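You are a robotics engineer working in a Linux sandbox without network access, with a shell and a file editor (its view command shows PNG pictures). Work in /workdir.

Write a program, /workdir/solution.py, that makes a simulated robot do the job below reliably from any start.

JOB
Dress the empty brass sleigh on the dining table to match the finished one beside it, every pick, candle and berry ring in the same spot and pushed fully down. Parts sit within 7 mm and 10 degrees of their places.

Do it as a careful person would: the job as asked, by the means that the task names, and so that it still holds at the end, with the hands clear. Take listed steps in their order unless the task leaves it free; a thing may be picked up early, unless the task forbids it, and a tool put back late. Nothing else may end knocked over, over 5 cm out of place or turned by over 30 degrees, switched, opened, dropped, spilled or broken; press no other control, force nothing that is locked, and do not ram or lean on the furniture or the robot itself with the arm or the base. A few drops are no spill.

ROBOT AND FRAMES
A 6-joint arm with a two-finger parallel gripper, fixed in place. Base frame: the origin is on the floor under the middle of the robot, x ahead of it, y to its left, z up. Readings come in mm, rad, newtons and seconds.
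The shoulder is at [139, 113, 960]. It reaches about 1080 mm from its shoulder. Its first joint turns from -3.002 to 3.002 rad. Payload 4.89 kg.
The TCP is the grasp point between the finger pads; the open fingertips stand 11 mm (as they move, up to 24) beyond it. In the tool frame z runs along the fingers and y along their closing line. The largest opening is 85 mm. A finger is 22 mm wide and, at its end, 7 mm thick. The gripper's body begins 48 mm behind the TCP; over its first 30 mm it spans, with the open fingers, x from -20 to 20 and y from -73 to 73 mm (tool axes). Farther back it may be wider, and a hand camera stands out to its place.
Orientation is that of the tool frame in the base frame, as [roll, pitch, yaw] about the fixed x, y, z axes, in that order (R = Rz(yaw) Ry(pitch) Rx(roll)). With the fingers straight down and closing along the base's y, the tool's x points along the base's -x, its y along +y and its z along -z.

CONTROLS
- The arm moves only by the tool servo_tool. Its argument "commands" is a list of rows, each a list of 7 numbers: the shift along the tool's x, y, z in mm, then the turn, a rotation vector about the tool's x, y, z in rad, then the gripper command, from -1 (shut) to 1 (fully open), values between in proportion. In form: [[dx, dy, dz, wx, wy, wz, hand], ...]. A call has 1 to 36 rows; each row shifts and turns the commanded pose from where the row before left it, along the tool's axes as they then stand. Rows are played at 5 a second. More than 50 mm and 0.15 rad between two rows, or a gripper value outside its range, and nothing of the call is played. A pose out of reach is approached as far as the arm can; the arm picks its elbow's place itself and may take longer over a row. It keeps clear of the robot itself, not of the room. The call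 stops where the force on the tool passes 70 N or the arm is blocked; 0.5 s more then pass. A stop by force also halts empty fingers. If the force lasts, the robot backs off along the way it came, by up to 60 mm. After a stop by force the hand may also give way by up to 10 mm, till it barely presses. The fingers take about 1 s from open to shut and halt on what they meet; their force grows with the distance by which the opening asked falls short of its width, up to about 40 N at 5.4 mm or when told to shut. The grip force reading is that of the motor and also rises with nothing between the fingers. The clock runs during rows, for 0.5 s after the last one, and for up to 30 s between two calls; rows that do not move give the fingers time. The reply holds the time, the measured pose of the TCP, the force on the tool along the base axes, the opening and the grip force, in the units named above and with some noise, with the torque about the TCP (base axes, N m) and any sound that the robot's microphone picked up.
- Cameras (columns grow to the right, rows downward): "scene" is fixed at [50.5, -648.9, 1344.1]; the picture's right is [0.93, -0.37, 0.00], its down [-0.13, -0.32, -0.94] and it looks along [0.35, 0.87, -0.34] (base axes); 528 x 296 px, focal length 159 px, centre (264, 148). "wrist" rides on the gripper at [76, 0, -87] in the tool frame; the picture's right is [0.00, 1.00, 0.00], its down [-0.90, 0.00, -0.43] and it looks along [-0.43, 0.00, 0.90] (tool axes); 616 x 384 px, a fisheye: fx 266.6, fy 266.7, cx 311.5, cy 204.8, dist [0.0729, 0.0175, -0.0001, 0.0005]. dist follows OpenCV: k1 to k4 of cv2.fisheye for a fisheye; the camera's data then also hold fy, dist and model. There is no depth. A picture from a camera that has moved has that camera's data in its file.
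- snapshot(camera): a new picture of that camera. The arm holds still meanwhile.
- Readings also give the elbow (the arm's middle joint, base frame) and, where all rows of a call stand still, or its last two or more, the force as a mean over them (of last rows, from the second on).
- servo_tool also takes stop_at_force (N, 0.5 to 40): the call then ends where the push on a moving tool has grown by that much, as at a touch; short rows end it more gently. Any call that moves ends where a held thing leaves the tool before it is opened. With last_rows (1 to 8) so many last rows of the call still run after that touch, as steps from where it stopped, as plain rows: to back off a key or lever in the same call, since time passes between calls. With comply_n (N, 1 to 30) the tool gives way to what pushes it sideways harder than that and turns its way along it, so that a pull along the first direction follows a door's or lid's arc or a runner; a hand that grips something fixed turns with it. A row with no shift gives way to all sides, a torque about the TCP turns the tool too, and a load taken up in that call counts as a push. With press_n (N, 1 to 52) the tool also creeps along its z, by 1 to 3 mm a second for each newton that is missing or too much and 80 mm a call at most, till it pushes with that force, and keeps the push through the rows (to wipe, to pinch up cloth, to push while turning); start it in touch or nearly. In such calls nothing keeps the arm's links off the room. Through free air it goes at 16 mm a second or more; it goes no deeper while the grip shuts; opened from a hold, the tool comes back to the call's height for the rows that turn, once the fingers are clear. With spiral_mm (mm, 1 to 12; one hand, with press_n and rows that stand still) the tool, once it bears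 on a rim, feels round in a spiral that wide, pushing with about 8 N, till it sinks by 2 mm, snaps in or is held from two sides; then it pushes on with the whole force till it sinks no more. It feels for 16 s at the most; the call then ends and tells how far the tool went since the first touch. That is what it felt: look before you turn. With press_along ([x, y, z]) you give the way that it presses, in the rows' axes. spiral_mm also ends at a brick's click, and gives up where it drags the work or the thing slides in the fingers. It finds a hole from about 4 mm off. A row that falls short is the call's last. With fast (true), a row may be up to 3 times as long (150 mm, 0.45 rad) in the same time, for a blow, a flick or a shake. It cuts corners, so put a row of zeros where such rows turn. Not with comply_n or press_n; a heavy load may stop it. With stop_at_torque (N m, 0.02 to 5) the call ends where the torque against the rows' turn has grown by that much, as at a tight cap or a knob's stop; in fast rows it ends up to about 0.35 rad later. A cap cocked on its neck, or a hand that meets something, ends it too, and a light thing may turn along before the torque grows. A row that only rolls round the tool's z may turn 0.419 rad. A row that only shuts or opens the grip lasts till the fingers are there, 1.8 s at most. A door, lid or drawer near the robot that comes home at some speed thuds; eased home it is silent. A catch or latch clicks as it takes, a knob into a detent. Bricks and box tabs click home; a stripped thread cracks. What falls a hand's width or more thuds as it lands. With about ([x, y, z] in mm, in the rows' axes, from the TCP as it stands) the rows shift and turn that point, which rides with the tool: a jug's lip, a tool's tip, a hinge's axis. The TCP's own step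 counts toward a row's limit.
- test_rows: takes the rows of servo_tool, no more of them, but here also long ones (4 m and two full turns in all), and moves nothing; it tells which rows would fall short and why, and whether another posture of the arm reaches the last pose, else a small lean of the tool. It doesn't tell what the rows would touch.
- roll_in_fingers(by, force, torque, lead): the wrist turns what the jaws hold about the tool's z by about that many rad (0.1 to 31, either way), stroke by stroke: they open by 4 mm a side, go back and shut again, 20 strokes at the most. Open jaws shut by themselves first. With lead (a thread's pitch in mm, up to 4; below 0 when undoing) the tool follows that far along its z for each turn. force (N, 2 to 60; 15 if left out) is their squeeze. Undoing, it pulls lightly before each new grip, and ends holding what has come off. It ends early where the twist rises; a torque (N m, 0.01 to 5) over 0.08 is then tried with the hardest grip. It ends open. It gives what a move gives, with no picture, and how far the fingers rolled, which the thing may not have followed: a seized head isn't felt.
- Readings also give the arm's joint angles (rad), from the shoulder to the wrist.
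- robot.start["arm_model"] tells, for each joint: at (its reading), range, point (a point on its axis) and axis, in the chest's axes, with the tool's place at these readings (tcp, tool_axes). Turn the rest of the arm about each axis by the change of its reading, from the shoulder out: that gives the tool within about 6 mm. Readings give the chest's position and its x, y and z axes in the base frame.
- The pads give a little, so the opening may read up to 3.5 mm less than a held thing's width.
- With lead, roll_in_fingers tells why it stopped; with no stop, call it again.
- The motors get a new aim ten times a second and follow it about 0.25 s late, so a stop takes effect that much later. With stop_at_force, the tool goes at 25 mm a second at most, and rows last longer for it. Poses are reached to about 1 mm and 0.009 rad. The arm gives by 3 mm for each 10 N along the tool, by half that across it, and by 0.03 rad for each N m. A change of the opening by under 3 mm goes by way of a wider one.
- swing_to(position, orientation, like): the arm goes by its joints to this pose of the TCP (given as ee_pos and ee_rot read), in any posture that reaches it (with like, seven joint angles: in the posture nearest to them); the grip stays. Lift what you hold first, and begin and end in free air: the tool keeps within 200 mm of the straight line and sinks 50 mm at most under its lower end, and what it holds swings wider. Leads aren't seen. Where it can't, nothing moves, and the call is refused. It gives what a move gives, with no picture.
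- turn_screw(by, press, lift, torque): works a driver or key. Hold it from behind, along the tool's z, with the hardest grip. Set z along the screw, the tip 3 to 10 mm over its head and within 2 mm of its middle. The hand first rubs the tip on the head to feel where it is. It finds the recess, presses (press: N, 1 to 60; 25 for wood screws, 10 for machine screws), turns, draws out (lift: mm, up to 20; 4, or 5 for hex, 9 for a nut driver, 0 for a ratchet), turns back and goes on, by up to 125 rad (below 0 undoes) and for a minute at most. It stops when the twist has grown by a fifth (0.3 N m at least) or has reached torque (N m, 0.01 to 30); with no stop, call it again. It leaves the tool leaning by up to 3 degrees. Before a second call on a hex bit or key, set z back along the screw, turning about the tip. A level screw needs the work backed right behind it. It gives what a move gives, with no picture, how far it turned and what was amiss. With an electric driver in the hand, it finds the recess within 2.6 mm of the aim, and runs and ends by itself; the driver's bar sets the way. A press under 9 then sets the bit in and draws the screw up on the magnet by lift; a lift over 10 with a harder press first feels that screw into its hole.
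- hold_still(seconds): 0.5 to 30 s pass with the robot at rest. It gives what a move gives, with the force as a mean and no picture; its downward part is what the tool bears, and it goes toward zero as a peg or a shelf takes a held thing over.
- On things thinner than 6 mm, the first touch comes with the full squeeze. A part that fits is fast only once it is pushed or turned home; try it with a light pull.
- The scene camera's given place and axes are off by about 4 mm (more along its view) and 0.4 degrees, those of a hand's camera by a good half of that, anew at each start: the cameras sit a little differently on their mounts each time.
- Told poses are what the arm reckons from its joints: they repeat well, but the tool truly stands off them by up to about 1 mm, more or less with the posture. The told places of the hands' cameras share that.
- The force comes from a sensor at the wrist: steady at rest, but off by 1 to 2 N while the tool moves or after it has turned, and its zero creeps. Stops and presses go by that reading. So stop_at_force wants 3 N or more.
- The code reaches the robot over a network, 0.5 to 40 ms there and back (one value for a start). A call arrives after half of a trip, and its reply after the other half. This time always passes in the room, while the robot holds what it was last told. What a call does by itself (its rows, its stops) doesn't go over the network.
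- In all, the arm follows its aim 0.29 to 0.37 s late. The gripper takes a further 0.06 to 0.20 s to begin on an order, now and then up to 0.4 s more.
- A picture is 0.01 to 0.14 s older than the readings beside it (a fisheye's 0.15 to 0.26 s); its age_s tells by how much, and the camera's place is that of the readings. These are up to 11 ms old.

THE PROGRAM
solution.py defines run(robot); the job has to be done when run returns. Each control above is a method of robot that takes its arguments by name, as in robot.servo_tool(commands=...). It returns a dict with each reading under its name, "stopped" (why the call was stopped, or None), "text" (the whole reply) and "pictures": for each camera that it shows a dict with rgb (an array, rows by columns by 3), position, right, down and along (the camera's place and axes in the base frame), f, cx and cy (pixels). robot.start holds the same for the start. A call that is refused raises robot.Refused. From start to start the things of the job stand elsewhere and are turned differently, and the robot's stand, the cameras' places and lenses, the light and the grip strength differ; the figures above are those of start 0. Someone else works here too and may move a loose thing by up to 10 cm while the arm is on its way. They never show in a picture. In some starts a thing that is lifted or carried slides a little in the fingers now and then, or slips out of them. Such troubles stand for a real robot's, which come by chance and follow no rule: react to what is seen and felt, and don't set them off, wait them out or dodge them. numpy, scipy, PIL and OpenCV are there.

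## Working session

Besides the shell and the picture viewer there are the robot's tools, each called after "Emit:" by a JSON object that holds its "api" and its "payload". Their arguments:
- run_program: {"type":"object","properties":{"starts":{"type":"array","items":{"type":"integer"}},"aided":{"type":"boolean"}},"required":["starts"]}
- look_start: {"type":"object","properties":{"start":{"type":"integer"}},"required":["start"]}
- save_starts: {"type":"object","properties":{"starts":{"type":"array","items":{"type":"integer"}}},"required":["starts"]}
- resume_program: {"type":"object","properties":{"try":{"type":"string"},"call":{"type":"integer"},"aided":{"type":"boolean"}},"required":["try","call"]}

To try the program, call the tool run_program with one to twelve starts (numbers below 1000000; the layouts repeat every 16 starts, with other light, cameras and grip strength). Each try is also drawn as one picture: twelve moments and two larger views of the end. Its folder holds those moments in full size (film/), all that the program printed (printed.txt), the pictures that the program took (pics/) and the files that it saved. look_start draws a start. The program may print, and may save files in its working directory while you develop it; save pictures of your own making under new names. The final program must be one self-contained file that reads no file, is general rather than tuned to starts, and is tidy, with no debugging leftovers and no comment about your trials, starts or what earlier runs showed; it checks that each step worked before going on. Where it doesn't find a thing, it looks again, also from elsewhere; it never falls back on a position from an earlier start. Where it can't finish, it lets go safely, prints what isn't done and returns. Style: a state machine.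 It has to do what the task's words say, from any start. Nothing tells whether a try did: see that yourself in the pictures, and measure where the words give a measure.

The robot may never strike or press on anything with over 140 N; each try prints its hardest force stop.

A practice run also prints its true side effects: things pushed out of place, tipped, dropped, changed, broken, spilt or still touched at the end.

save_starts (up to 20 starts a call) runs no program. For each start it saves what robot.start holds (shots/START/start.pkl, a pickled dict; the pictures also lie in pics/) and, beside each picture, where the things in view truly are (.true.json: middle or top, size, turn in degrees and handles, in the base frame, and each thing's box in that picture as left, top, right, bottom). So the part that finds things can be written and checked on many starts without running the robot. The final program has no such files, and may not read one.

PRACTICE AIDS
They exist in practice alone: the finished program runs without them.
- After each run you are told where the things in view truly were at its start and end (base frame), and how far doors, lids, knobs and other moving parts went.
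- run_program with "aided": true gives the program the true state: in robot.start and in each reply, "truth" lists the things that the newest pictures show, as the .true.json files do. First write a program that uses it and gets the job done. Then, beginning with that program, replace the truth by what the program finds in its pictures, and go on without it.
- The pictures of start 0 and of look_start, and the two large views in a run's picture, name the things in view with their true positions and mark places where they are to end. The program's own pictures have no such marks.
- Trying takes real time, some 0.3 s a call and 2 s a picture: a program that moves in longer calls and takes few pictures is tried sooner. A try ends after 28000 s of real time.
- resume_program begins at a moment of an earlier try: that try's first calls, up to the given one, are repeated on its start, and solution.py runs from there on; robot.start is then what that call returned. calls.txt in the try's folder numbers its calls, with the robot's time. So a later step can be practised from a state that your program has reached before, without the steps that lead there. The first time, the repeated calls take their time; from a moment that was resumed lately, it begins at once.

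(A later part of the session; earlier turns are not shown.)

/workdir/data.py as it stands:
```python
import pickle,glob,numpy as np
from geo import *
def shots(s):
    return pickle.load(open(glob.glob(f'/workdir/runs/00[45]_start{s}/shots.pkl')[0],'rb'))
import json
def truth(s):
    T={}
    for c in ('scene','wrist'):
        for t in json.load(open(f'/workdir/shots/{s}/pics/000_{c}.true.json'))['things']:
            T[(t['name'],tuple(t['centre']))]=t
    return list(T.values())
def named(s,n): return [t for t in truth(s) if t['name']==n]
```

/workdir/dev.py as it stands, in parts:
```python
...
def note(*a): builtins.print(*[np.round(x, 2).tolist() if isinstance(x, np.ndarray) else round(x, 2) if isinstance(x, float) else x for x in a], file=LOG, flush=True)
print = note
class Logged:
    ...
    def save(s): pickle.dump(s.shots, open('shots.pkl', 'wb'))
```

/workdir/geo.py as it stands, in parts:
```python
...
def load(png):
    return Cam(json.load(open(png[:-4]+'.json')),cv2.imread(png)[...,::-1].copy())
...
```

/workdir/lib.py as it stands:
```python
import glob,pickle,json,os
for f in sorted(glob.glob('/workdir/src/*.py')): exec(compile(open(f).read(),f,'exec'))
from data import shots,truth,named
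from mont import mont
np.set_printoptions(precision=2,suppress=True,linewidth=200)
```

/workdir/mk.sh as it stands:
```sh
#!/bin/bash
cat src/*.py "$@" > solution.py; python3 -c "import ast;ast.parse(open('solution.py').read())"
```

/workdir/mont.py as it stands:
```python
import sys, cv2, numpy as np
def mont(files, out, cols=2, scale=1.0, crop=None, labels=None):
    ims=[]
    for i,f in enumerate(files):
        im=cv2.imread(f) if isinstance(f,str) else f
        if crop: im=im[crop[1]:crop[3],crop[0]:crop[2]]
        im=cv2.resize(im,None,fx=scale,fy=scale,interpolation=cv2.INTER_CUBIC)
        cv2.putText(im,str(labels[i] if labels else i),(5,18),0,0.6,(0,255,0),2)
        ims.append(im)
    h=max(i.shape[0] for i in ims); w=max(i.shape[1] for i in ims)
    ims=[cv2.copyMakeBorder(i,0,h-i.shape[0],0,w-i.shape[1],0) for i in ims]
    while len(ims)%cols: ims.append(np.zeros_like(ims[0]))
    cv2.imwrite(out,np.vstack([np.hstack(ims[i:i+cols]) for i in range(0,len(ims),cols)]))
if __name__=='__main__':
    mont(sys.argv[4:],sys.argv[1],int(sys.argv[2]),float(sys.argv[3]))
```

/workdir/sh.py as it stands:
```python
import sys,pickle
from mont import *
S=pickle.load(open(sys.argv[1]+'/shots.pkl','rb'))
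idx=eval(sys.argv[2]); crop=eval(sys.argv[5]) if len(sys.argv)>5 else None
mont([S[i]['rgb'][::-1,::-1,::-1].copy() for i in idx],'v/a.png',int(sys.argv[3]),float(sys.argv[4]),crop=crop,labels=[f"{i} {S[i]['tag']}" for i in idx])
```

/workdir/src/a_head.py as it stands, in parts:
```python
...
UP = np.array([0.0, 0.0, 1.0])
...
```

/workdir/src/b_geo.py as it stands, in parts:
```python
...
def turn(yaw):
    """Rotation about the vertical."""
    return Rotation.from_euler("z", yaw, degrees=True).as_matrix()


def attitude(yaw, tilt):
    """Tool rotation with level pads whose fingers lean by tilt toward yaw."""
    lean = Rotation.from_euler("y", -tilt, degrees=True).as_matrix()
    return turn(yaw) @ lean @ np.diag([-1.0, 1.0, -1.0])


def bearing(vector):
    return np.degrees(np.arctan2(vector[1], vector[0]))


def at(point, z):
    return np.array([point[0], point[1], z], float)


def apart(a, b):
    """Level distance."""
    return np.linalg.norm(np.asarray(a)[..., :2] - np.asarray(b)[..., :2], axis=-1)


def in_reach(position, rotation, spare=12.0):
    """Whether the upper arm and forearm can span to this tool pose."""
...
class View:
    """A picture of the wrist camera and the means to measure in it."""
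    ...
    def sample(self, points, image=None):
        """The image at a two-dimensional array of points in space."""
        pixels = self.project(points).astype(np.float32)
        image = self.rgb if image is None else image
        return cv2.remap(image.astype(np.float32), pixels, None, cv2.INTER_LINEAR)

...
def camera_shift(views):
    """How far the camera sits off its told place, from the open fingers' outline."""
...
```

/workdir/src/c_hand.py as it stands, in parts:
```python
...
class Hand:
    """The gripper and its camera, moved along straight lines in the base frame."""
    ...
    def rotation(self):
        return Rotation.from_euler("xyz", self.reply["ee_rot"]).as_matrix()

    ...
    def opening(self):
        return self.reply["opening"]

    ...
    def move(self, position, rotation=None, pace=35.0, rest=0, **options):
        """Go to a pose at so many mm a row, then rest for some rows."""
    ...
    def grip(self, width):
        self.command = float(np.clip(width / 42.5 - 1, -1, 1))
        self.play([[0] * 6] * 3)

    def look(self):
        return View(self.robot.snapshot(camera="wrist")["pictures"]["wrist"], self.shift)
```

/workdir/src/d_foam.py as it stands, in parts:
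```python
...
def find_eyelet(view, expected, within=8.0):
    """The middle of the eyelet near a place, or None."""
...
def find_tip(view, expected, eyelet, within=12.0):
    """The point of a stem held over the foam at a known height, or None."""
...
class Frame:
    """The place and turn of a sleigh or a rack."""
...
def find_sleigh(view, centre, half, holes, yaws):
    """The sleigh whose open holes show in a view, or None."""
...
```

Emit:
{"api": "run_program", "payload": {"starts": [9], "aided": true}}

```text
start 9: the program ran to its end; ended at 182 s after 129 calls; force stops 0; side effects: none; picture: runs/008_start9/film.png
truly, at the start (base frame, mm): brass sleigh middle [799.0, -346.0, 822.0], turned -86.0 degrees; poinsettia pick middle [653.0, 75.0, 797.0], turned -85.0 degrees; poinsettia pick middle [660.0, -5.0, 797.0], turned -85.0 degrees; berry spike middle [726.0, 115.0, 835.0], turned -85.0 degrees; berry spike middle [739.0, -34.0, 835.0], turned -85.0 degrees; snowy fir pick middle [801.0, 122.0, 842.0], turned -85.0 degrees; short taper middle [732.0, 41.0, 819.0], turned -85.0 degrees; short taper middle [806.0, 48.0, 819.0], turned -85.0 degrees; snowy fir pick middle [814.0, -27.0, 842.0], turned -85.0 degrees; candle cup middle [662.0, -109.0, 790.0], turned -87.0 degrees; candle cup middle [666.0, -176.0, 790.0], turned -87.0 degrees; cone pick middle [669.0, -243.0, 804.0], turned -87.0 degrees; ball pick middle [672.0, -309.0, 800.0], turned -87.0 degrees; ball pick middle [676.0, -376.0, 800.0], turned -87.0 degrees; reindeer pick middle [679.0, -445.0, 813.0], turned -87.0 degrees; berry ring middle [682.0, -577.0, 765.0], turned -83.0 degrees
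truly, at the end (base frame, mm): brass sleigh middle [799.0, -346.0, 822.0], turned -86.0 degrees; poinsettia pick middle [653.0, 75.0, 797.0], turned -85.0 degrees; poinsettia pick middle [660.0, -5.0, 797.0], turned -85.0 degrees; berry spike middle [726.0, 115.0, 835.0], turned -85.0 degrees; berry spike middle [739.0, -34.0, 835.0], turned -85.0 degrees; snowy fir pick middle [801.0, 122.0, 842.0], turned -85.0 degrees; short taper middle [821.0, -270.0, 881.0], turned -111.0 degrees; short taper middle [806.0, 48.0, 819.0], turned -85.0 degrees; snowy fir pick middle [814.0, -27.0, 842.0], turned -85.0 degrees; candle cup middle [821.0, -270.0, 822.0], turned -90.0 degrees; candle cup middle [666.0, -176.0, 790.0], turned -87.0 degrees; cone pick middle [669.0, -243.0, 804.0], turned -87.0 degrees; ball pick middle [672.0, -309.0, 800.0], turned -87.0 degrees; ball pick middle [676.0, -376.0, 800.0], turned -87.0 degrees; reindeer pick middle [679.0, -445.0, 813.0], turned -87.0 degrees; berry ring middle [822.0, -269.0, 852.0], turned -83.0 degrees
```

```bash
cd /workdir; grep -v "^  #" runs/008_start9/log.txt | grep -v "^  pic" | cut -c1-620; grep -A5 "tip z" runs/008_start9/log.txt | cut -c1-220;  python3 -c "
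import pickle
for i,d in enumerate(pickle.load(open('runs/008_start9/shots.pkl','rb'))): print(i,d['call'],d['tag'],end='; ')"; python3 sh.py runs/008_start9 "[8,10,11,12,13,14,15,19,22,23,24,25]" 4 1.5 "(160,20,460,320)"
```

```text
[-0.11, -3.12, -0.45] Frame(origin=array([ 798.68749567, -342.54151166,  822.3       ]), yaw=np.float64(4.006664446482961))
eyelet [823.09, -268.76, 822.3] tip [822.44, -267.27, 831.25] exp [822.25, -267.74, 831.25]
eyelet [822.84, -268.76, 822.3] tip [822.43, -268.66, 831.31] exp [822.43, -268.66, 831.31]
tip z 798.3
[{'name': 'candle cup', 'centre': [821.0, -269.0, 822.0], 'size': [27.0, 27.0, 49.0], 'yaw': -88.0, 'tilt': 0, 'foot_top_z': [798.0, 847.0]}, {'name': 'candle cup', 'centre': [666.0, -176.0, 790.0], 'size': [27.0, 27.0, 49.0], 'yaw': -87.0, 'tilt': 0, 'foot_top_z': [766.0, 815.0]}]
[{'name': 'short taper', 'centre': [822.0, -269.0, 911.0], 'size': [18.0, 18.0, 108.0], 'yaw': -111.0, 'tilt': 1, 'foot_top_z': [857.0, 965.0]}, {'name': 'short taper', 'centre': [806.0, 48.0, 819.0], 'size': [18.0, 18.0, 108.0], 'yaw': -85.0, 'tilt': 0, 'foot_top_z': [765.0, 873.0]}]
offset [4, 0] z 846.6 [-0.1, 0.3, 2.0]
offset [3, 0] z 846.8 [-0.4, 0.1, 0.9]
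offset [2, 0] z 838.8 [-0.91, -0.5, 0.12]
offset [0, 4] z 846.7 [-0.3, -0.1, 0.6]
offset [0, 3] z 846.8 [-0.2, 0.2, 0.4]
offset [0, 2] z 841.6 [0.82, -1.42, 2.59]
offset [-3, 0] z 841.3 [2.02, -0.38, 2.39]
offset [-2, 0] z 839.3 [0.01, 0.08, 0.0]
offset [1, 0] z 839.8 [-0.11, -0.41, -0.13]
offset [0, 0] z 838.4 [0.09, -0.49, -0.06]
taper z 827.2
[{'name': 'candle cup', 'centre': [821.0, -270.0, 823.0], 'size': [27.0, 27.0, 49.0], 'yaw': -90.0, 'tilt': 1, 'foot_top_z': [798.0, 847.0]}, {'name': 'candle cup', 'centre': [666.0, -176.0, 790.0], 'size': [27.0, 27.0, 49.0], 'yaw': -87.0, 'tilt': 0, 'foot_top_z': [766.0, 815.0]}] [{'name': 'short taper', 'centre': [822.0, -269.0, 881.0], 'size': [18.0, 18.0, 108.0], 'yaw': -111.0, 'tilt': 1, 'foot_top_z': [827.0, 935.0]}, {'name': 'short taper', 'centre': [806.0, 48.0, 819.0], 'size': [18.0, 18.0, 108.0], 'yaw': -85.0, 'tilt': 0, 'foot_top_z': [765.0, 873.0]}]
[{'name': 'berry ring', 'centre': [822.0, -269.0, 949.0], 'size': [36.0, 36.0, 10.0], 'yaw': -83.0, 'tilt': 0, 'foot_top_z': [943.0, 954.0]}] [822.0, -269.0, 943.0]
offset [8, 0] z 914.8 [0.29, -0.04, 0.12]
offset [6, 0] z 914.6 [-0.3, 0.41, 0.54]
offset [4, 0] z 915.3 [0.1, -0.08, 0.2]
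offset [0, 6] z 915.1 [-0.25, 0.63, -0.1]
offset [0, 4] z 915.6 [0.52, -0.22, 0.76]
offset [-4, 0] z 914.6 [0.28, -0.54, 0.06]
offset [2, 0] z 915.9 [0.47, -0.4, 0.23]
offset [0, 0] z 915.4 [-0.39, 0.13, 0.58]
ring z 846.9
[{'name': 'berry ring', 'centre': [822.0, -269.0, 852.0], 'size': [36.0, 36.0, 10.0], 'yaw': -83.0, 'tilt': 0, 'foot_top_z': [847.0, 858.0]}] [{'name': 'short taper', 'centre': [821.0, -270.0, 881.0], 'size': [18.0, 18.0, 108.0], 'yaw': -111.0, 'tilt': 0, 'foot_top_z': [827.0, 935.0]}, {'name': 'short taper', 'centre': [806.0, 48.0, 819.0], 'size': [18.0, 18.0, 108.0], 'yaw': -85.0, 'tilt': 0, 'foot_top_z': [765.0, 873.0]}] [{'name': 'candle cup', 'centre': [821.0, -270.0, 822.0], 'size': [27.0, 27.0, 49.0], 'yaw': -90.0, 'tilt': 0, 'foot_top_z': [798.0, 847.0]}, {'name': 'candle cup', 'centre': [666.0, -176.0, 7
tip z 798.3
  # 26  t 37.1 [820.7, -269.2, 852.7] [-3.141, 0.524, -3.074] F [-3.3, -0.8, 5.3] T [-0.03, 0.0, 0.02] w 26.9 37.9  ['mean force: [-3.0, -0.78, 5.23]']
  # 27  t 39.4 [821.0, -269.1, 856.1] [3.138, 0.518, -3.075] F [-3.8, -0.7, -1.2] T [-0.08, 0.04, -0.02] w 26.9 37.7  ['mean force: [-3.95, -1.03, -1.37]']
  # 28  t 40.8 [820.6, -269.1, 852.2] [3.14, 0.523, -3.075] F [-0.7, -0.2, 0.1] T [-0.06, -0.01, -0.02] w 26.9 37.6 stopped in row 4: the force on the tool changed by as much as was asked; the commanded pose now lies on 
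  # 29 grip t 42.4 [821.9, -269.0, 852.5] [3.14, 0.523, -3.075] F [-0.1, 0.4, 0.0] T [-0.05, -0.01, -0.03] w 45.6 0.0  ['mean force: [-0.41, 0.3, 0.08]']
  # 30  t 43.8 [821.7, -268.9, 892.2] [3.14, 0.523, -3.075] F [0.5, 0.5, -0.1] T [-0.07, 0.05, -0.03] w 45.6 0.1  ['mean force: [0.33, 0.59, -0.18]']
0 3 ; 1 5 ; 2 7 ; 3 9 ; 4 10 ; 5 16 pickup; 6 22 ; 7 24 ; 8 31 ; 9 37 pickup; 10 43 ; 11 75 ; 12 78 ; 13 85 pickup; 14 91 ; 15 94 ; 16 98 ; 17 102 ; 18 106 ; 19 110 ; 20 114 ; 21 118 ; 22 122 ; 23 125 ; 24 127 ; 25 129 ; 
```

View /workdir/v/a.png

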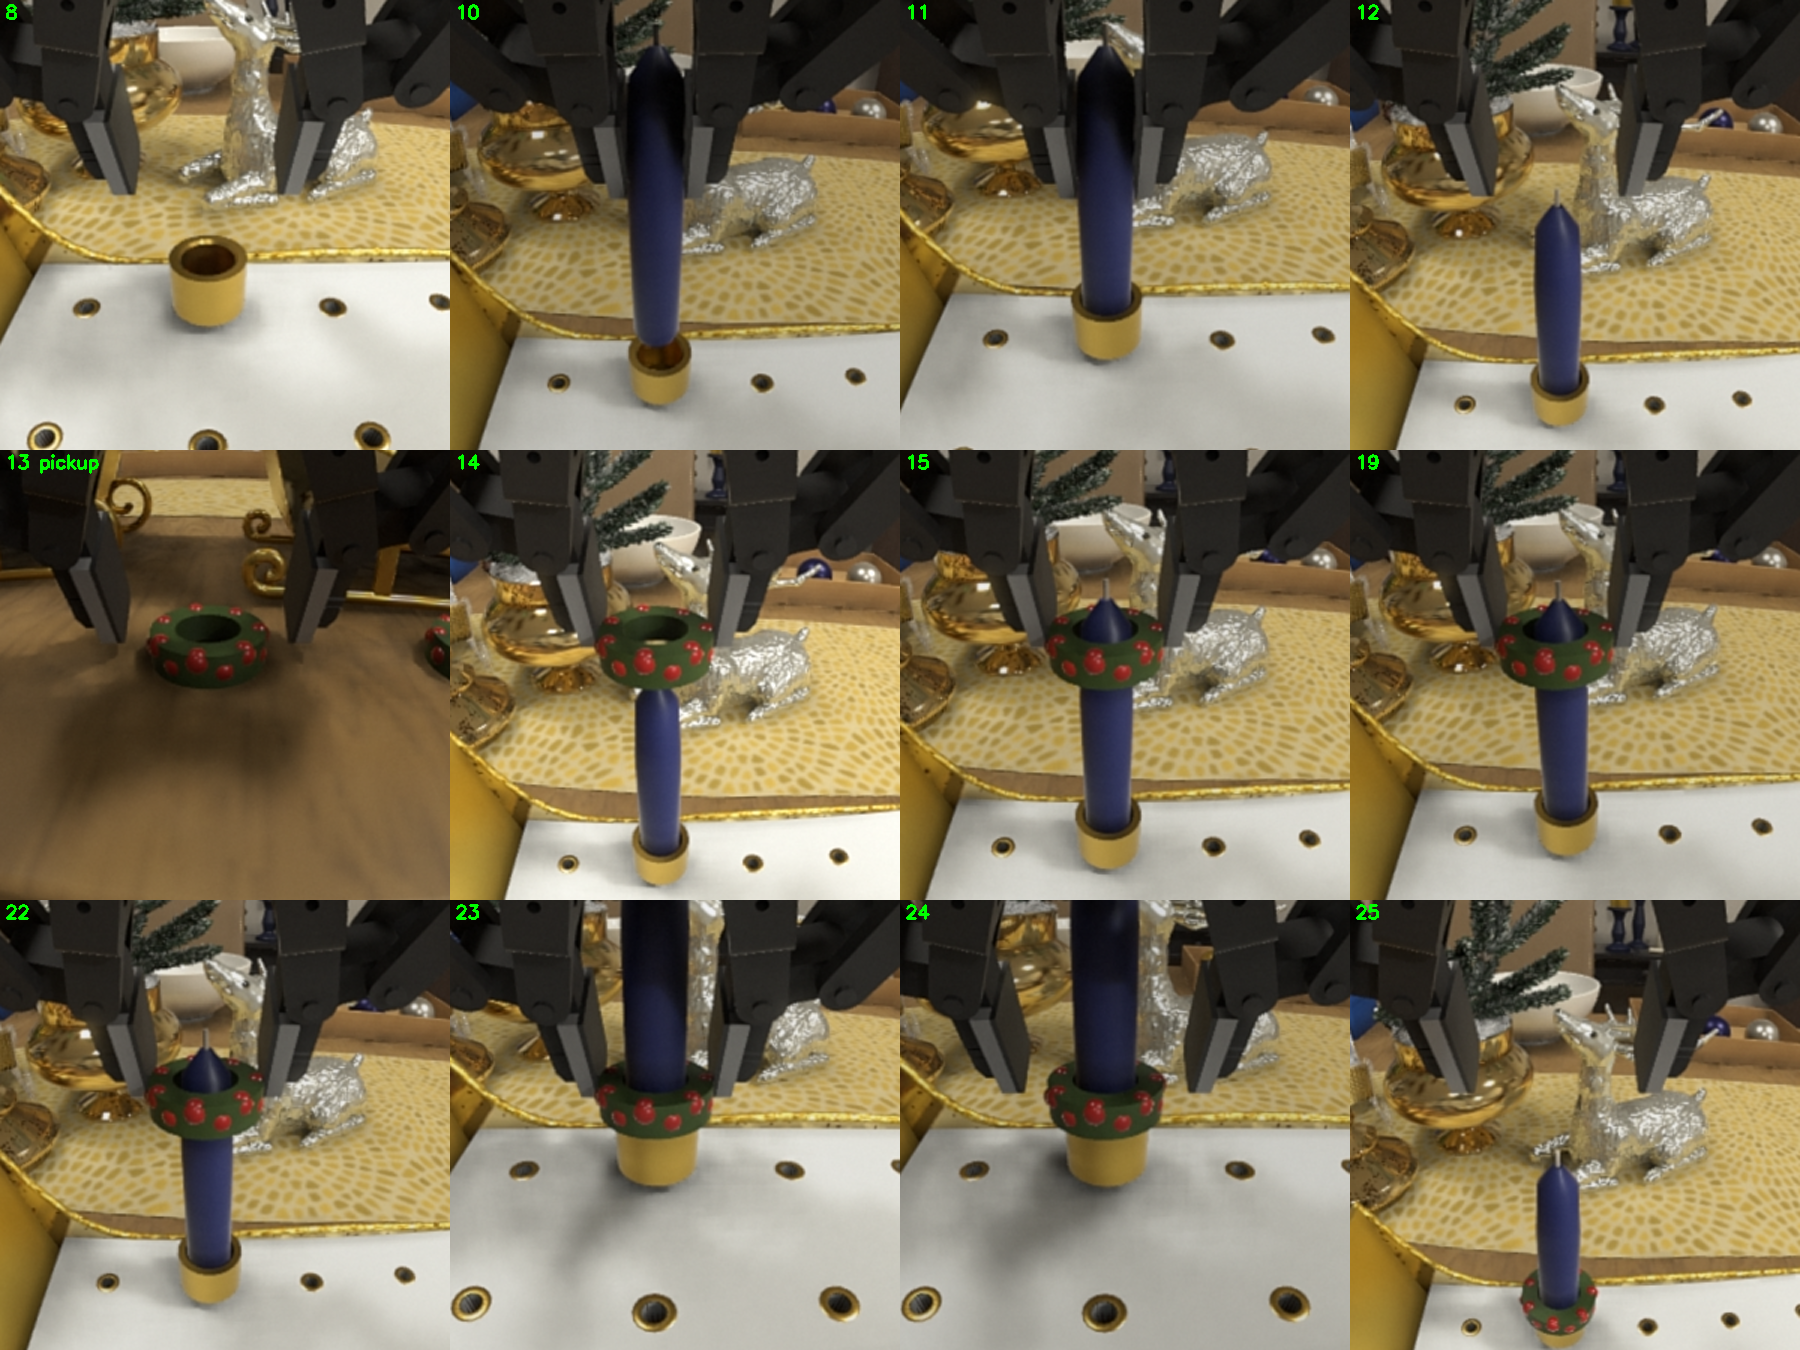

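```bash
cd /workdir; cat > t8.py <<'E'
from lib import *
S=pickle.load(open('runs/006_start9/shots.pkl','rb')); sh=np.array([-.11,-3.12,-.45]); ims=[]
for k,gh in enumerate((140,135,52,54,60,64,70)):
    v=View(S[9+7*k+4],sh); tip=v.tcp-gh*UP; H,L=np.meshgrid(np.arange(160,-8,-.2),np.arange(-25,25,.2),indexing='ij')
    im=v.sample(tip+H[...,None]*UP-L[...,None]*v.rotation[:,1]); im=(255*(im/255)**.7).astype(np.uint8)[...,::-1].copy()
    for h in range(0,160,10): cv2.line(im,(0,int((160-h)*5)),(12,int((160-h)*5)),(0,0,255),1); cv2.putText(im,str(h),(12,int((160-h)*5)+4),0,.4,(0,0,255))
    ims.append(im)
mont(ims,'v/a.png',7,1); A=cv2.imread('v/a.png'); ims=[]
S2=pickle.load(open('runs/008_start9/shots.pkl','rb'))
for d,x in ((S2[13],7),(S2[13],13.5),(S[36],7)):
    v=View(d,sh); Z,Y=np.meshgrid(np.arange(-60,30,.2),np.arange(15,75,.2),indexing='ij')
    im=v.sample(v.tcp+np.stack([np.full_like(Z,x),Y,Z],-1)@v.rotation.T); im=(255*(im/255)**.5).astype(np.uint8)[...,::-1].copy()
    y=d['opening']/2; z=np.sqrt(57.1**2-(y-5.7)**2)-77.5
    for a,b in ((0,45),(7.5,45),(13,33),(31.5,-3),(25.5,-6.5),(7.5,0)): cv2.circle(im,(int((y+a-15)*5),int((z+b+60)*5)),3,(0,0,255),-1)
    ims.append(im)
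B=np.hstack(ims); B=cv2.copyMakeBorder(B,0,0,0,A.shape[1]-B.shape[1],0); cv2.imwrite('v/a.png',np.vstack([A,B]))
E
python3 t8.py
```

```text
(no output)
```

View /workdir/v/a.png

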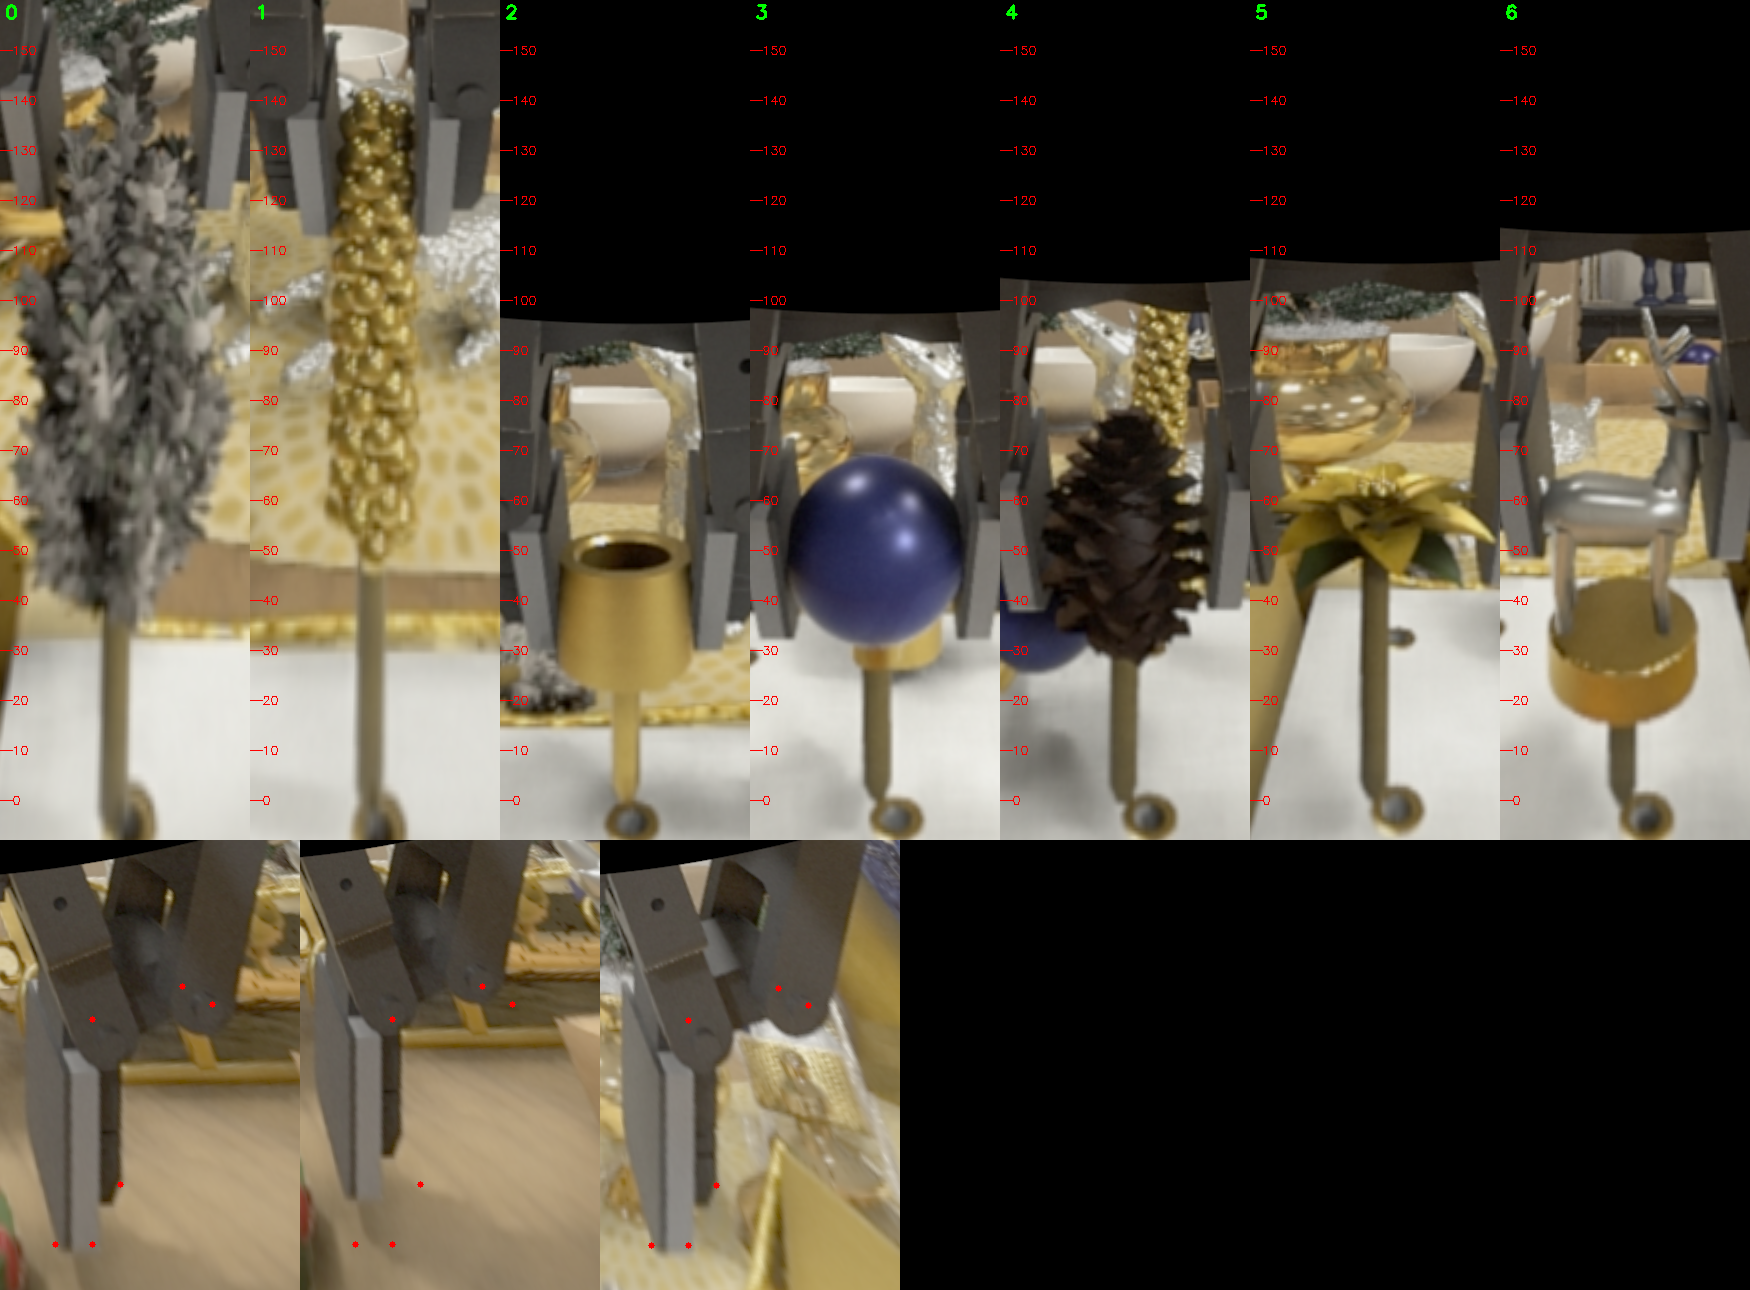

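```bash
cd /workdir; cat > src/a_head.py <<'E'
"""Dress the empty brass sleigh so that it matches the finished one beside it.

Lengths are in mm and in the base frame, angles in degrees, forces in newtons.
"""
from dataclasses import dataclass
from itertools import product

import cv2
import numpy as np
from scipy.optimize import least_squares, linear_sum_assignment
from scipy.spatial.transform import Rotation

UP = np.array([0.0, 0.0, 1.0])

# Heights of the table, the racks and the sleigh's foam.
TABLE = 760.0
RACK_FLOOR = 765.3
RACK_TOP = 788.0
FOAM = 823.0
HOLE_MOUTH = 821.7
HOLE_FLOOR = 798.0

# The holes in the sleigh's own frame: x across it, y toward its tall back.
HOLES = np.array(list(product((-28.0, 28.0), np.arange(-120.0, 121.0, 48.0))))
EYELET_RADIUS = 5.5
STEM_RADIUS = 2.8


@dataclass(frozen=True)
class Kind:
    """A sort of part. Heights count from its foot, the lower end of its axis."""
    name: str
    outline: tuple  # pairs of height and radius
    grip: float  # height at which the TCP holds it
    width: float  # opening that holds it there
    mouth: float = HOLE_MOUTH  # where its foot meets what takes it
    seat: float = HOLE_FLOOR  # where its foot is when it is fully down
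    facing: bool = False  # whether its turn shows

    def slices(self, step=4.0):
        heights, radii = zip(*self.outline)
        levels = np.union1d(heights, np.arange(0, heights[-1], step))
        return levels, np.interp(levels, heights, radii)


CUP = Kind("candle cup", ((0, 3), (24, 3), (25, 13.5), (49, 13.5)), 54, 27)
TAPER = Kind("taper", ((0, 9), (93, 9), (103, 3), (108, 1)), 85, 18, mouth=847, seat=827)
RING = Kind("berry ring", ((0, 18), (10, 18)), 26, 36, mouth=935, seat=847)
SPIKE = Kind("berry spike", ((0, 3), (55, 3), (56, 9), (140, 9)), 135, 18)
FIR = Kind("fir", ((0, 3), (47, 3), (58, 18), (75, 20), (110, 18), (130, 15), (153, 12)), 140, 30.5)
REINDEER = Kind("reindeer", ((0, 3), (24, 3), (25, 15), (80, 18), (95, 18)), 72, 35, facing=True)
CONE = Kind("cone", ((0, 3), (29, 3), (40, 15), (52, 17.5), (65, 15), (77, 7)), 62, 35)
BALL = ((0, 3), (31, 3), (35, 10), (41, 15.6), (50, 18), (59, 15.6), (65, 10), (68, 3))
BLUE_BALL = Kind("blue ball", BALL, 57, 36)
GOLD_BALL = Kind("gold ball", BALL, 57, 36)
POINSETTIA = Kind("poinsettia", ((0, 3), (48, 3), (52, 22.5), (64, 22.5)), 68, 45, facing=True)

# Within a row, what needs room for the fingers goes in before its neighbours.
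ORDER = (CUP, TAPER, RING, SPIKE, FIR, REINDEER, CONE, BLUE_BALL, GOLD_BALL, POINSETTIA)

# The slots of the two racks in their own frames: x away from the robot, y to its left.
RAIL = np.array([(0, y) for y in np.linspace(167, -167, 6)])
BLOCK = np.array([(-75, 40), (-75, -40), (0, 75), (0, 0), (0, -75), (75, 75), (75, 0), (75, -75)], float)


@dataclass(eq=False)
class Part:
    kind: Kind
    foot: np.ndarray
    yaw: float = 0.0
    hole: int = None  # set once it is in the sleigh


E
cat > src/e_plan.py <<'E'
# ---------------------------------------------------------------- keeping clear
# Obstacles are upright columns (x, y, radius, top). What moves is a set of
# level discs (x, y, z, radius) in the tool frame.

def part_columns(kind, foot):
    levels, radii = kind.slices()
    return [(*foot[:2], r, foot[2] + h) for h, r in zip(levels, radii) if h >= levels[radii.argmax()]]


def sleigh_columns(frame):
    def rim(y):
        return 827 + (58 if y > 0 else 28) * max(0, (abs(y) - 90) / 88) ** 2

    def wall(y):
        return 825 + (rim(np.sign(y) * 178) - 825) * (abs(y) - 148) / 30

    columns = [(x, y, 4, rim(y)) for x in (-56, 56) for y in np.linspace(-178, 178, 36)]
    columns += [(x, s * y, 5, wall(s * y)) for x in np.linspace(-48, 48, 9)
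                for s in (-1, 1) for y in (154, 162, 170, 178)]
    columns += [(0, y, 52, HOLE_MOUTH - 1) for y in np.linspace(-120, 120, 9)]
    return [(*frame.place((x, y), 0)[:2], r, top) for x, y, r, top in columns]


def hand_discs(width):
    """The outside of the fingers, the palm and the camera at an opening."""
    y = width / 2
    z = np.sqrt(57.1 ** 2 - (y - 5.7) ** 2) - 77.5
    corners = np.array([(11, y, z + 45), (11, y + 7.5, z + 45), (11, y + 7.5, z + 37), (8, y + 13, z + 35),
                        (13.5, y + 31.5, z - 3), (19.5, y + 33, z - 12), (19.5, min(y + 40, 73), -75)])
    edge = np.concatenate([np.linspace(a, b, 2 + int(np.linalg.norm(b - a) / 9))
                           for a, b in zip(corners, corners[1:])])
    fingers = np.concatenate([edge * (sx, sy, 1) for sx in (-1, 0, 1) for sy in (-1, 1)])
    around = np.radians(np.arange(0, 360, 30))
    palm = [(r * np.cos(a), r * np.sin(a), depth) for a in around
            for r, depth in ((40, -70), (45, -110), (50, -160), (60, -210))]
    camera = View.MOUNT + np.array(list(product((-18, 0, 18), (-18, 0, 18), (-25, 12))))
    points = np.unique(np.concatenate([fingers, palm, camera]), axis=0)
    return np.c_[points, np.zeros(len(points))]


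def part_discs(kind, foot, axis):
    levels, radii = kind.slices(12)
    return np.c_[foot + levels[:, None] * axis, radii]


def gaps(discs, position, rotation, columns):
    """Level and vertical gaps between every disc and every column."""
    points = position + discs[:, :3] @ rotation.T
    level = np.hypot(points[:, :1] - columns[:, 0], points[:, 1:2] - columns[:, 1])
    return level - discs[:, 3:] - columns[:, 2], points[:, 2:] - columns[:, 3]


def clearance(discs, position, rotation, columns):
    level, vertical = gaps(discs, position, rotation, columns)
    outside = np.hypot(np.maximum(level, 0), np.maximum(vertical, 0))
    return np.min(outside + np.minimum(np.maximum(level, vertical), 0))


def safe_height(discs, start, end, columns, margin):
    """The lowest TCP height for a level move between two poses."""
    swing = Rotation.from_matrix(start[1].T @ end[1]).as_rotvec()
    count = 2 + int((apart(start[0], end[0]) + 120 * np.linalg.norm(swing)) / (margin + 5))
    height = TABLE
    for share in np.linspace(0, 1, count):
        position = at(start[0] + share * (end[0] - start[0]), 0)
        rotation = start[1] @ Rotation.from_rotvec(share * swing).as_matrix()
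        level, vertical = gaps(discs, position, rotation, columns[apart(columns, position) < 260])
        height = max(height, margin - np.min(vertical[level < margin], initial=0))
    return height


def route(discs, start, end, columns):
    """Poses that lead over all columns: out of a tight place, across, and into the next."""
    def drawn_back(pose, by):
        return pose[0] - by * turn(bearing(pose[1] @ (-1, 0, 1)))[:, 0], pose[1]

    floor = min(start[0][2], end[0][2])
    for out, into in sorted(product((0, 70, 140), repeat=2), key=sum):
        stops = [start, drawn_back(start, out), drawn_back(end, into), end]
        poses = []
        for a, b, margin, used in zip(stops, stops[1:], (5, 14, 5), (out, True, into)):
            if used:
                z = max(safe_height(discs, a, b, columns, margin), floor)
                poses += [(at(a[0], z), a[1]), (at(b[0], z), b[1])]
        if all(in_reach(*pose, spare=4) for pose in poses):
            return poses + [end]
    return None


E
cat > src/j_job.py <<'E'
# ---------------------------------------------------------------- the job

class Stuck(Exception):
    """The job cannot go on."""


class Job:
    """A state machine: each state is a method that returns the next one."""

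    def __init__(self, robot):
        self.hand = Hand(robot)
        self.sleigh = self.model = None
        self.racks, self.parts, self.steps = [], [], []
        self.pattern = {}
        self.part = self.hole = None
        self.held = None  # the held part's foot and axis in the tool frame
        self.pick_yaw = self.place_yaw = self.tilt = None
        self.tries = 0

    def run(self):
        state = self.survey
        while state:
            state = state()

    # What is where.

    def open_holes(self):
        return [i for i in range(len(HOLES)) if all(p.hole != i for p in self.parts)]

    def seat_of(self, kind, hole):
        return self.sleigh.place(HOLES[hole], kind.seat)

    def obstacles(self, without=None):
        columns = sleigh_columns(self.sleigh)
        if self.model:
            columns += sleigh_columns(self.model)
            columns += [(*self.model.place(hole, 0)[:2], 25, 955) for hole in HOLES]
        for frame, slots in self.racks:
            columns += [(*frame.place(slot, 0)[:2], 36, RACK_TOP) for slot in slots]
        for part in self.parts:
            if part is not without:
                foot = part.foot if part.hole is None else self.seat_of(part.kind, part.hole)
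                columns += part_columns(part.kind, foot)
        return np.array(columns)

    def foot(self):
        return self.hand.position + self.hand.rotation @ self.held[0]

    def holding(self):
        return abs(self.hand.opening - self.part.kind.width) < 9

    def travel(self, position, rotation):
        """Take the hand, and what it holds, clear over everything to a pose."""
        hand = self.hand
        discs = hand_discs(hand.opening)
        if self.held:
            discs = np.vstack([discs, part_discs(self.part.kind, *self.held)])
        columns = self.obstacles(self.part if self.held else None)
        poses = route(discs, (hand.position, hand.rotation), (position, rotation), columns)
        if poses is None:
            raise Stuck("there is no clear way within reach")
        for pose in poses[:-1]:
            if np.linalg.norm(pose[0] - hand.position) > 2 and not hand.move(*pose):
                return False
        return hand.move(position, rotation, pace=20, rest=2)

    def yaw_scores(self, foot, lift, width, yaws):
        """How well the hand fits round the part at a place, for each yaw."""
        tcp, discs = foot + self.part.kind.grip * UP, hand_discs(width)
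        columns = self.obstacles(self.part)
        columns = columns[(apart(columns, foot) > 1) & (apart(columns, foot) < 260)]
        scores = []
        for yaw in yaws:
            rotation = attitude(yaw, self.tilt)
            # Chairs stand to the left, so the wrist stays to the right of what is there.
            usable = in_reach(tcp + lift * UP, rotation) and (tcp[1] < 0 or yaw > 10)
            scores.append(min(clearance(discs, tcp, rotation, columns), 6) if usable else -np.inf)
        return np.array(scores)

    def choose_approach(self):
        """Set the tilt, and the yaws for taking and for setting the part."""
        part, kind = self.part, self.part.kind
        seat = self.seat_of(kind, self.hole)
        swings = np.arange(-60.0, 61.0, 5.0) if kind is not REINDEER else np.zeros(1)
        place = (self.sleigh.yaw + 90) % 180 - 90 + swings
        pick = swings + (part.yaw if kind.facing else bearing(part.foot - self.sleigh.origin + (600, 0, 0)))
        best = -np.inf
        for self.tilt in (30, 35, 40, 45):
            take = self.yaw_scores(part.foot, 50, kind.width + 16, pick) - abs(swings) / 30
            put = self.yaw_scores(seat, kind.mouth - kind.seat + 25, kind.width + 6, place) - abs(swings) / 30
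            if kind.facing:
                take = put = (take + put) / 2
            score = take.max() + put.max() - self.tilt / 5
            if score > best:
                best, choice = score, (self.tilt, pick[take.argmax()], place[put.argmax()])
                print('approach', kind.name, self.hole, np.array(choice), take.max(), put.max())
        if best == -np.inf:
            raise Stuck(f"the {kind.name} or its place is out of reach")
        self.tilt, self.pick_yaw, self.place_yaw = choice

    # The states.

    def survey(self):
        hand = self.hand
        hand.grip(85)
        hand.move(at(hand.position, 1150))
        views = []
        for y in (-50, -300, -550):
            hand.move(np.array([640, y, 1080]), attitude(0, 15), rest=2)
            views.append(hand.look())
        return self.read(views)

    def choose(self):
        if not self.steps:
            return self.finish
        kind, self.hole = self.steps[0]
        free = [p for p in self.parts if p.kind is kind and p.hole is None]
        self.part = min(free, key=lambda p: p.foot[0] + p.foot[1])
        return self.locate

    def locate(self):
        hand, part = self.hand, self.part
        for _ in range(3):
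            self.choose_approach()
            self.travel(part.foot + (part.kind.grip + 45) * UP, attitude(self.pick_yaw, self.tilt))
            hand.grip(part.kind.width + 16)
            before = part.foot
            self.sight(hand.look(), part)
            if apart(before, part.foot) < 10:
                return self.grasp
        raise Stuck("lost part")

    def grasp(self):
        hand, part = self.hand, self.part
        tcp = part.foot + part.kind.grip * UP
        hand.move(at(tcp, hand.position[2]))
        if not hand.move(tcp, pace=5, rest=1, stop_at_force=5):
            raise Stuck("blocked")
        hand.look()
        hand.grip(0)
        if not self.holding():
            raise Stuck("nothing held")
        self.held = (hand.rotation.T @ (at(hand.position, part.foot[2]) - hand.position), hand.rotation.T @ UP)
        if not hand.move(hand.position + 32 * UP, pace=8) or not self.holding():
            return self.dropped
        return self.carry

    def hover_height(self):
        """The height at which the foot shows clear of what it is to enter."""
        kind = self.part.kind
        eye = attitude(0, self.tilt) @ (View.MOUNT - self.held[0])
        return kind.mouth + (2 + 9.5 * eye[2] / -eye[0] if kind.mouth == HOLE_MOUTH else 9)

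    def carry(self):
        rotation = attitude(self.place_yaw, self.tilt)
        above = self.sleigh.place(HOLES[self.hole], self.hover_height() + 14)
        if not self.travel(above - rotation @ self.held[0], rotation) or not self.holding():
            return self.dropped
        self.tries = 0
        self.track_sleigh(self.hand.look())
        return self.align

    def track_sleigh(self, view):
        """Follow small shifts of the sleigh by the open holes near the hand."""
        near = [i for i in self.open_holes() if apart(HOLES[i], HOLES[self.hole]) < 110]
        seen = {i: find_eyelet(view, self.sleigh.place(HOLES[i], FOAM)) for i in near}
        seen = {i: point for i, point in seen.items() if point is not None}
        if seen:
            local, points, old = HOLES[list(seen)], np.array(list(seen.values())), self.sleigh
            fit = least_squares(
                lambda q: np.r_[(Frame(q[:2], q[2]).place(local, FOAM) - points).ravel(), 0.3 * (q[2] - old.yaw)],
                [*old.origin[:2], old.yaw], loss="cauchy").x
            self.sleigh = Frame(at(fit, FOAM), fit[2])
        print('track', len(near), len(seen), self.sleigh.origin, self.sleigh.yaw)
        return seen

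    def align(self):
        hand, kind = self.hand, self.part.kind
        target = self.sleigh.place(HOLES[self.hole], self.hover_height())
        for _ in range(5):
            if not hand.move(hand.position + target - self.foot(), pace=5, rest=2, stop_at_force=4):
                break
            view = hand.look()
            target = at(self.track_sleigh(view).get(self.hole, self.sleigh.place(HOLES[self.hole], 0)), target[2])
            foot = view.tcp + view.rotation @ self.held[0]
            seen = find_tip(view, foot, target) if kind.mouth == HOLE_MOUTH else foot
            if seen is not None:
                self.held = (view.rotation.T @ (seen - view.tcp), self.held[1])
            print('align', kind.name, 'target', target, 'exp', foot, 'seen', seen)
            if seen is not None and apart(seen, target) < (0.6 if kind is not RING else 1.5):
                break
        if not self.holding():
            return self.dropped
        self.target = target
        return self.insert

    def insert(self):
        hand, kind = self.hand, self.part.kind
        f0 = hand.force
        hand.move(hand.position + (kind.seat - 4 - self.foot()[2]) * UP, pace=4, rest=2, stop_at_force=5)
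        if not self.holding():
            return self.dropped
        short = self.foot()[2] - kind.seat
        print('insert', kind.name, 'short', short, 'F', hand.force - f0, 'off', self.foot()[:2] - self.target[:2])
        if short < 4:
            return self.release
        self.tries += 1
        if self.tries > 5:
            raise Stuck(f"the {kind.name} does not go in")
        hand.look()
        if self.foot()[2] > kind.mouth - 4 and kind is not RING:
            self.held = (self.held[0] + hand.rotation.T @ UP * (kind.mouth - self.foot()[2]), self.held[1])
        hand.move(hand.position + (self.hover_height() - self.foot()[2]) * UP, pace=8)
        return self.align

    def release(self):
        hand, part = self.hand, self.part
        f0 = hand.force
        hand.move(hand.position - 3 * UP, rest=3)
        print('pressed', part.kind.name, self.foot()[2] - part.kind.seat, hand.force)
        hand.grip(part.kind.width + 6)
        part.hole, self.held = self.hole, None
        hand.move(hand.position + 30 * UP, pace=8, rest=1)
        hand.look()
        self.steps.pop(0)
        return self.choose

    def dropped(self):
        raise Stuck("dropped")

    def finish(self):
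        self.travel(at(self.sleigh.origin - (150, 0, 0), 1030), attitude(0, 25))
        self.hand.look()
        return None


E
cat > x2.py <<'E'
NAMES={'candle cup':CUP,'short taper':TAPER,'berry ring':RING,'berry spike':SPIKE,'snowy fir pick':FIR,'reindeer pick':REINDEER,'cone pick':CONE,'ball pick':BLUE_BALL,'poinsettia pick':POINSETTIA}
PATTERN=[REINDEER,GOLD_BALL,POINSETTIA,CONE,BLUE_BALL,POINSETTIA,FIR,CUP,SPIKE,SPIKE,CUP,FIR]
def footof(t):
    f=np.array([*t['centre'][:2],t['foot_top_z'][0]],float)
    if t['name']=='reindeer pick': f[:2]-=2*turn(t['yaw'])[:2,0]
    if t['name']!='berry ring' and abs(f[2]-RACK_FLOOR)<2: f[2]=RACK_FLOOR
    return f
class Aided(Job):
    def read(s,views):
        r=s.hand.robot; s.hand.shift=camera_shift(views); T=[]
        for d in r.shots[::-1]:
            for t in d['truth']:
                if not any(q['name']==t['name'] and apart(q['centre'],t['centre'])<5 for q in T): T.append(t)
        s.sleigh=find_sleigh(View(r.shots[1],s.hand.shift),[850,-270],(260,330),HOLES,np.arange(-25,25.1,1))
        for t in T:
            if t['name'] in NAMES: s.parts.append(Part(NAMES[t['name']],footof(t),t['yaw']+90))
            if t['name']=='brass sleigh' and t['yaw']>0: s.sleigh.yaw+=180
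            if t['name']=='finished centerpiece': s.model=Frame(np.array(t['centre']),t['yaw']+90)
        min([p for p in s.parts if p.kind is BLUE_BALL],key=lambda p:p.foot[1]).kind=GOLD_BALL
        note('shift',s.hand.shift,s.sleigh,s.model,len(s.parts))
        for i,k in enumerate(PATTERN): s.steps+=[(q,i) for q in ((CUP,TAPER,RING) if k is CUP else (k,))]
        s.steps.sort(key=lambda q:(-(turn(s.sleigh.yaw)[0,0]*HOLES[q[1]][0]).round(),ORDER.index(q[0])))
        return s.choose
    def sight(s,view,part):
        c=[t for t in s.hand.robot.truth if NAMES.get(t['name']) is (BLUE_BALL if part.kind is GOLD_BALL else part.kind) and t['foot_top_z'][0]<790]
        t=min(c,key=lambda t:apart(t['centre'],part.foot)) if c else None; note('sight',t,part.foot)
        if t and apart(t['centre'],part.foot)<120: part.foot=footof(t)
    def dropped(s):
        note('DROPPED',s.part.kind.name); h=s.hand; h.look(); note(h.robot.truth); h.grip(85); h.move(h.position+[-50,0,60],rest=5); h.look(); note(h.robot.truth); raise Stuck('dropped')
def run(robot):
    r=Logged(robot); j=Aided(r)
    try: j.run(); builtins.print('done')
    except Exception as e:
        import traceback; note(traceback.format_exc()); builtins.print('FAILED',repr(e),j.part and j.part.kind.name,len(j.steps))
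    r.save()
E
./mk.sh dev.py x2.py
```

```text
(no output)
```

Emit:
{"api": "run_program", "payload": {"starts": [9], "aided": true}}

```text
start 9: the program ran to its end; ended at 186 s after 137 calls; force stops 0; side effects: none; picture: runs/009_start9/film.png
truly, at the start (base frame, mm): brass sleigh middle [799.0, -346.0, 822.0], turned -86.0 degrees; poinsettia pick middle [653.0, 75.0, 797.0], turned -85.0 degrees; poinsettia pick middle [660.0, -5.0, 797.0], turned -85.0 degrees; berry spike middle [726.0, 115.0, 835.0], turned -85.0 degrees; berry spike middle [739.0, -34.0, 835.0], turned -85.0 degrees; snowy fir pick middle [801.0, 122.0, 842.0], turned -85.0 degrees; short taper middle [732.0, 41.0, 819.0], turned -85.0 degrees; short taper middle [806.0, 48.0, 819.0], turned -85.0 degrees; snowy fir pick middle [814.0, -27.0, 842.0], turned -85.0 degrees; candle cup middle [662.0, -109.0, 790.0], turned -87.0 degrees; candle cup middle [666.0, -176.0, 790.0], turned -87.0 degrees; cone pick middle [669.0, -243.0, 804.0], turned -87.0 degrees; ball pick middle [672.0, -309.0, 800.0], turned -87.0 degrees; ball pick middle [676.0, -376.0, 800.0], turned -87.0 degrees; reindeer pick middle [679.0, -445.0, 813.0], turned -87.0 degrees; berry ring middle [682.0, -577.0, 765.0], turned -83.0 degrees
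truly, at the end (base frame, mm): brass sleigh middle [799.0, -346.0, 822.0], turned -86.0 degrees; short taper middle [832.0, -413.0, 881.0], turned -106.0 degrees; short taper middle [822.0, -269.0, 881.0], turned -98.0 degrees; candle cup middle [821.0, -270.0, 822.0], turned -110.0 degrees; candle cup middle [832.0, -413.0, 822.0], turned -88.0 degrees; cone pick middle [669.0, -243.0, 804.0], turned -87.0 degrees; ball pick middle [672.0, -309.0, 800.0], turned -87.0 degrees; ball pick middle [676.0, -376.0, 800.0], turned -87.0 degrees; reindeer pick middle [679.0, -445.0, 813.0], turned -87.0 degrees; berry ring middle [833.0, -413.0, 852.0], turned -56.0 degrees; berry ring middle [686.0, -670.0, 765.0], turned -77.0 degrees; pick rail middle [671.0, -276.0, 772.0], turned -87.0 degrees; deer figurine middle [1064.0, -324.0, 845.0], turned 118.0 degrees; finished centerpiece middle [786.0, -760.0, 856.0], turned -89.0 degrees; small snowy fir tree middle [1085.0, -176.0, 950.0], turned -115.0 degrees; footed jar middle [1090.0, -140.0, 829.0], turned -90.0 degrees
FAILED ValueError('min() iterable argument is empty') berry ring 11
```

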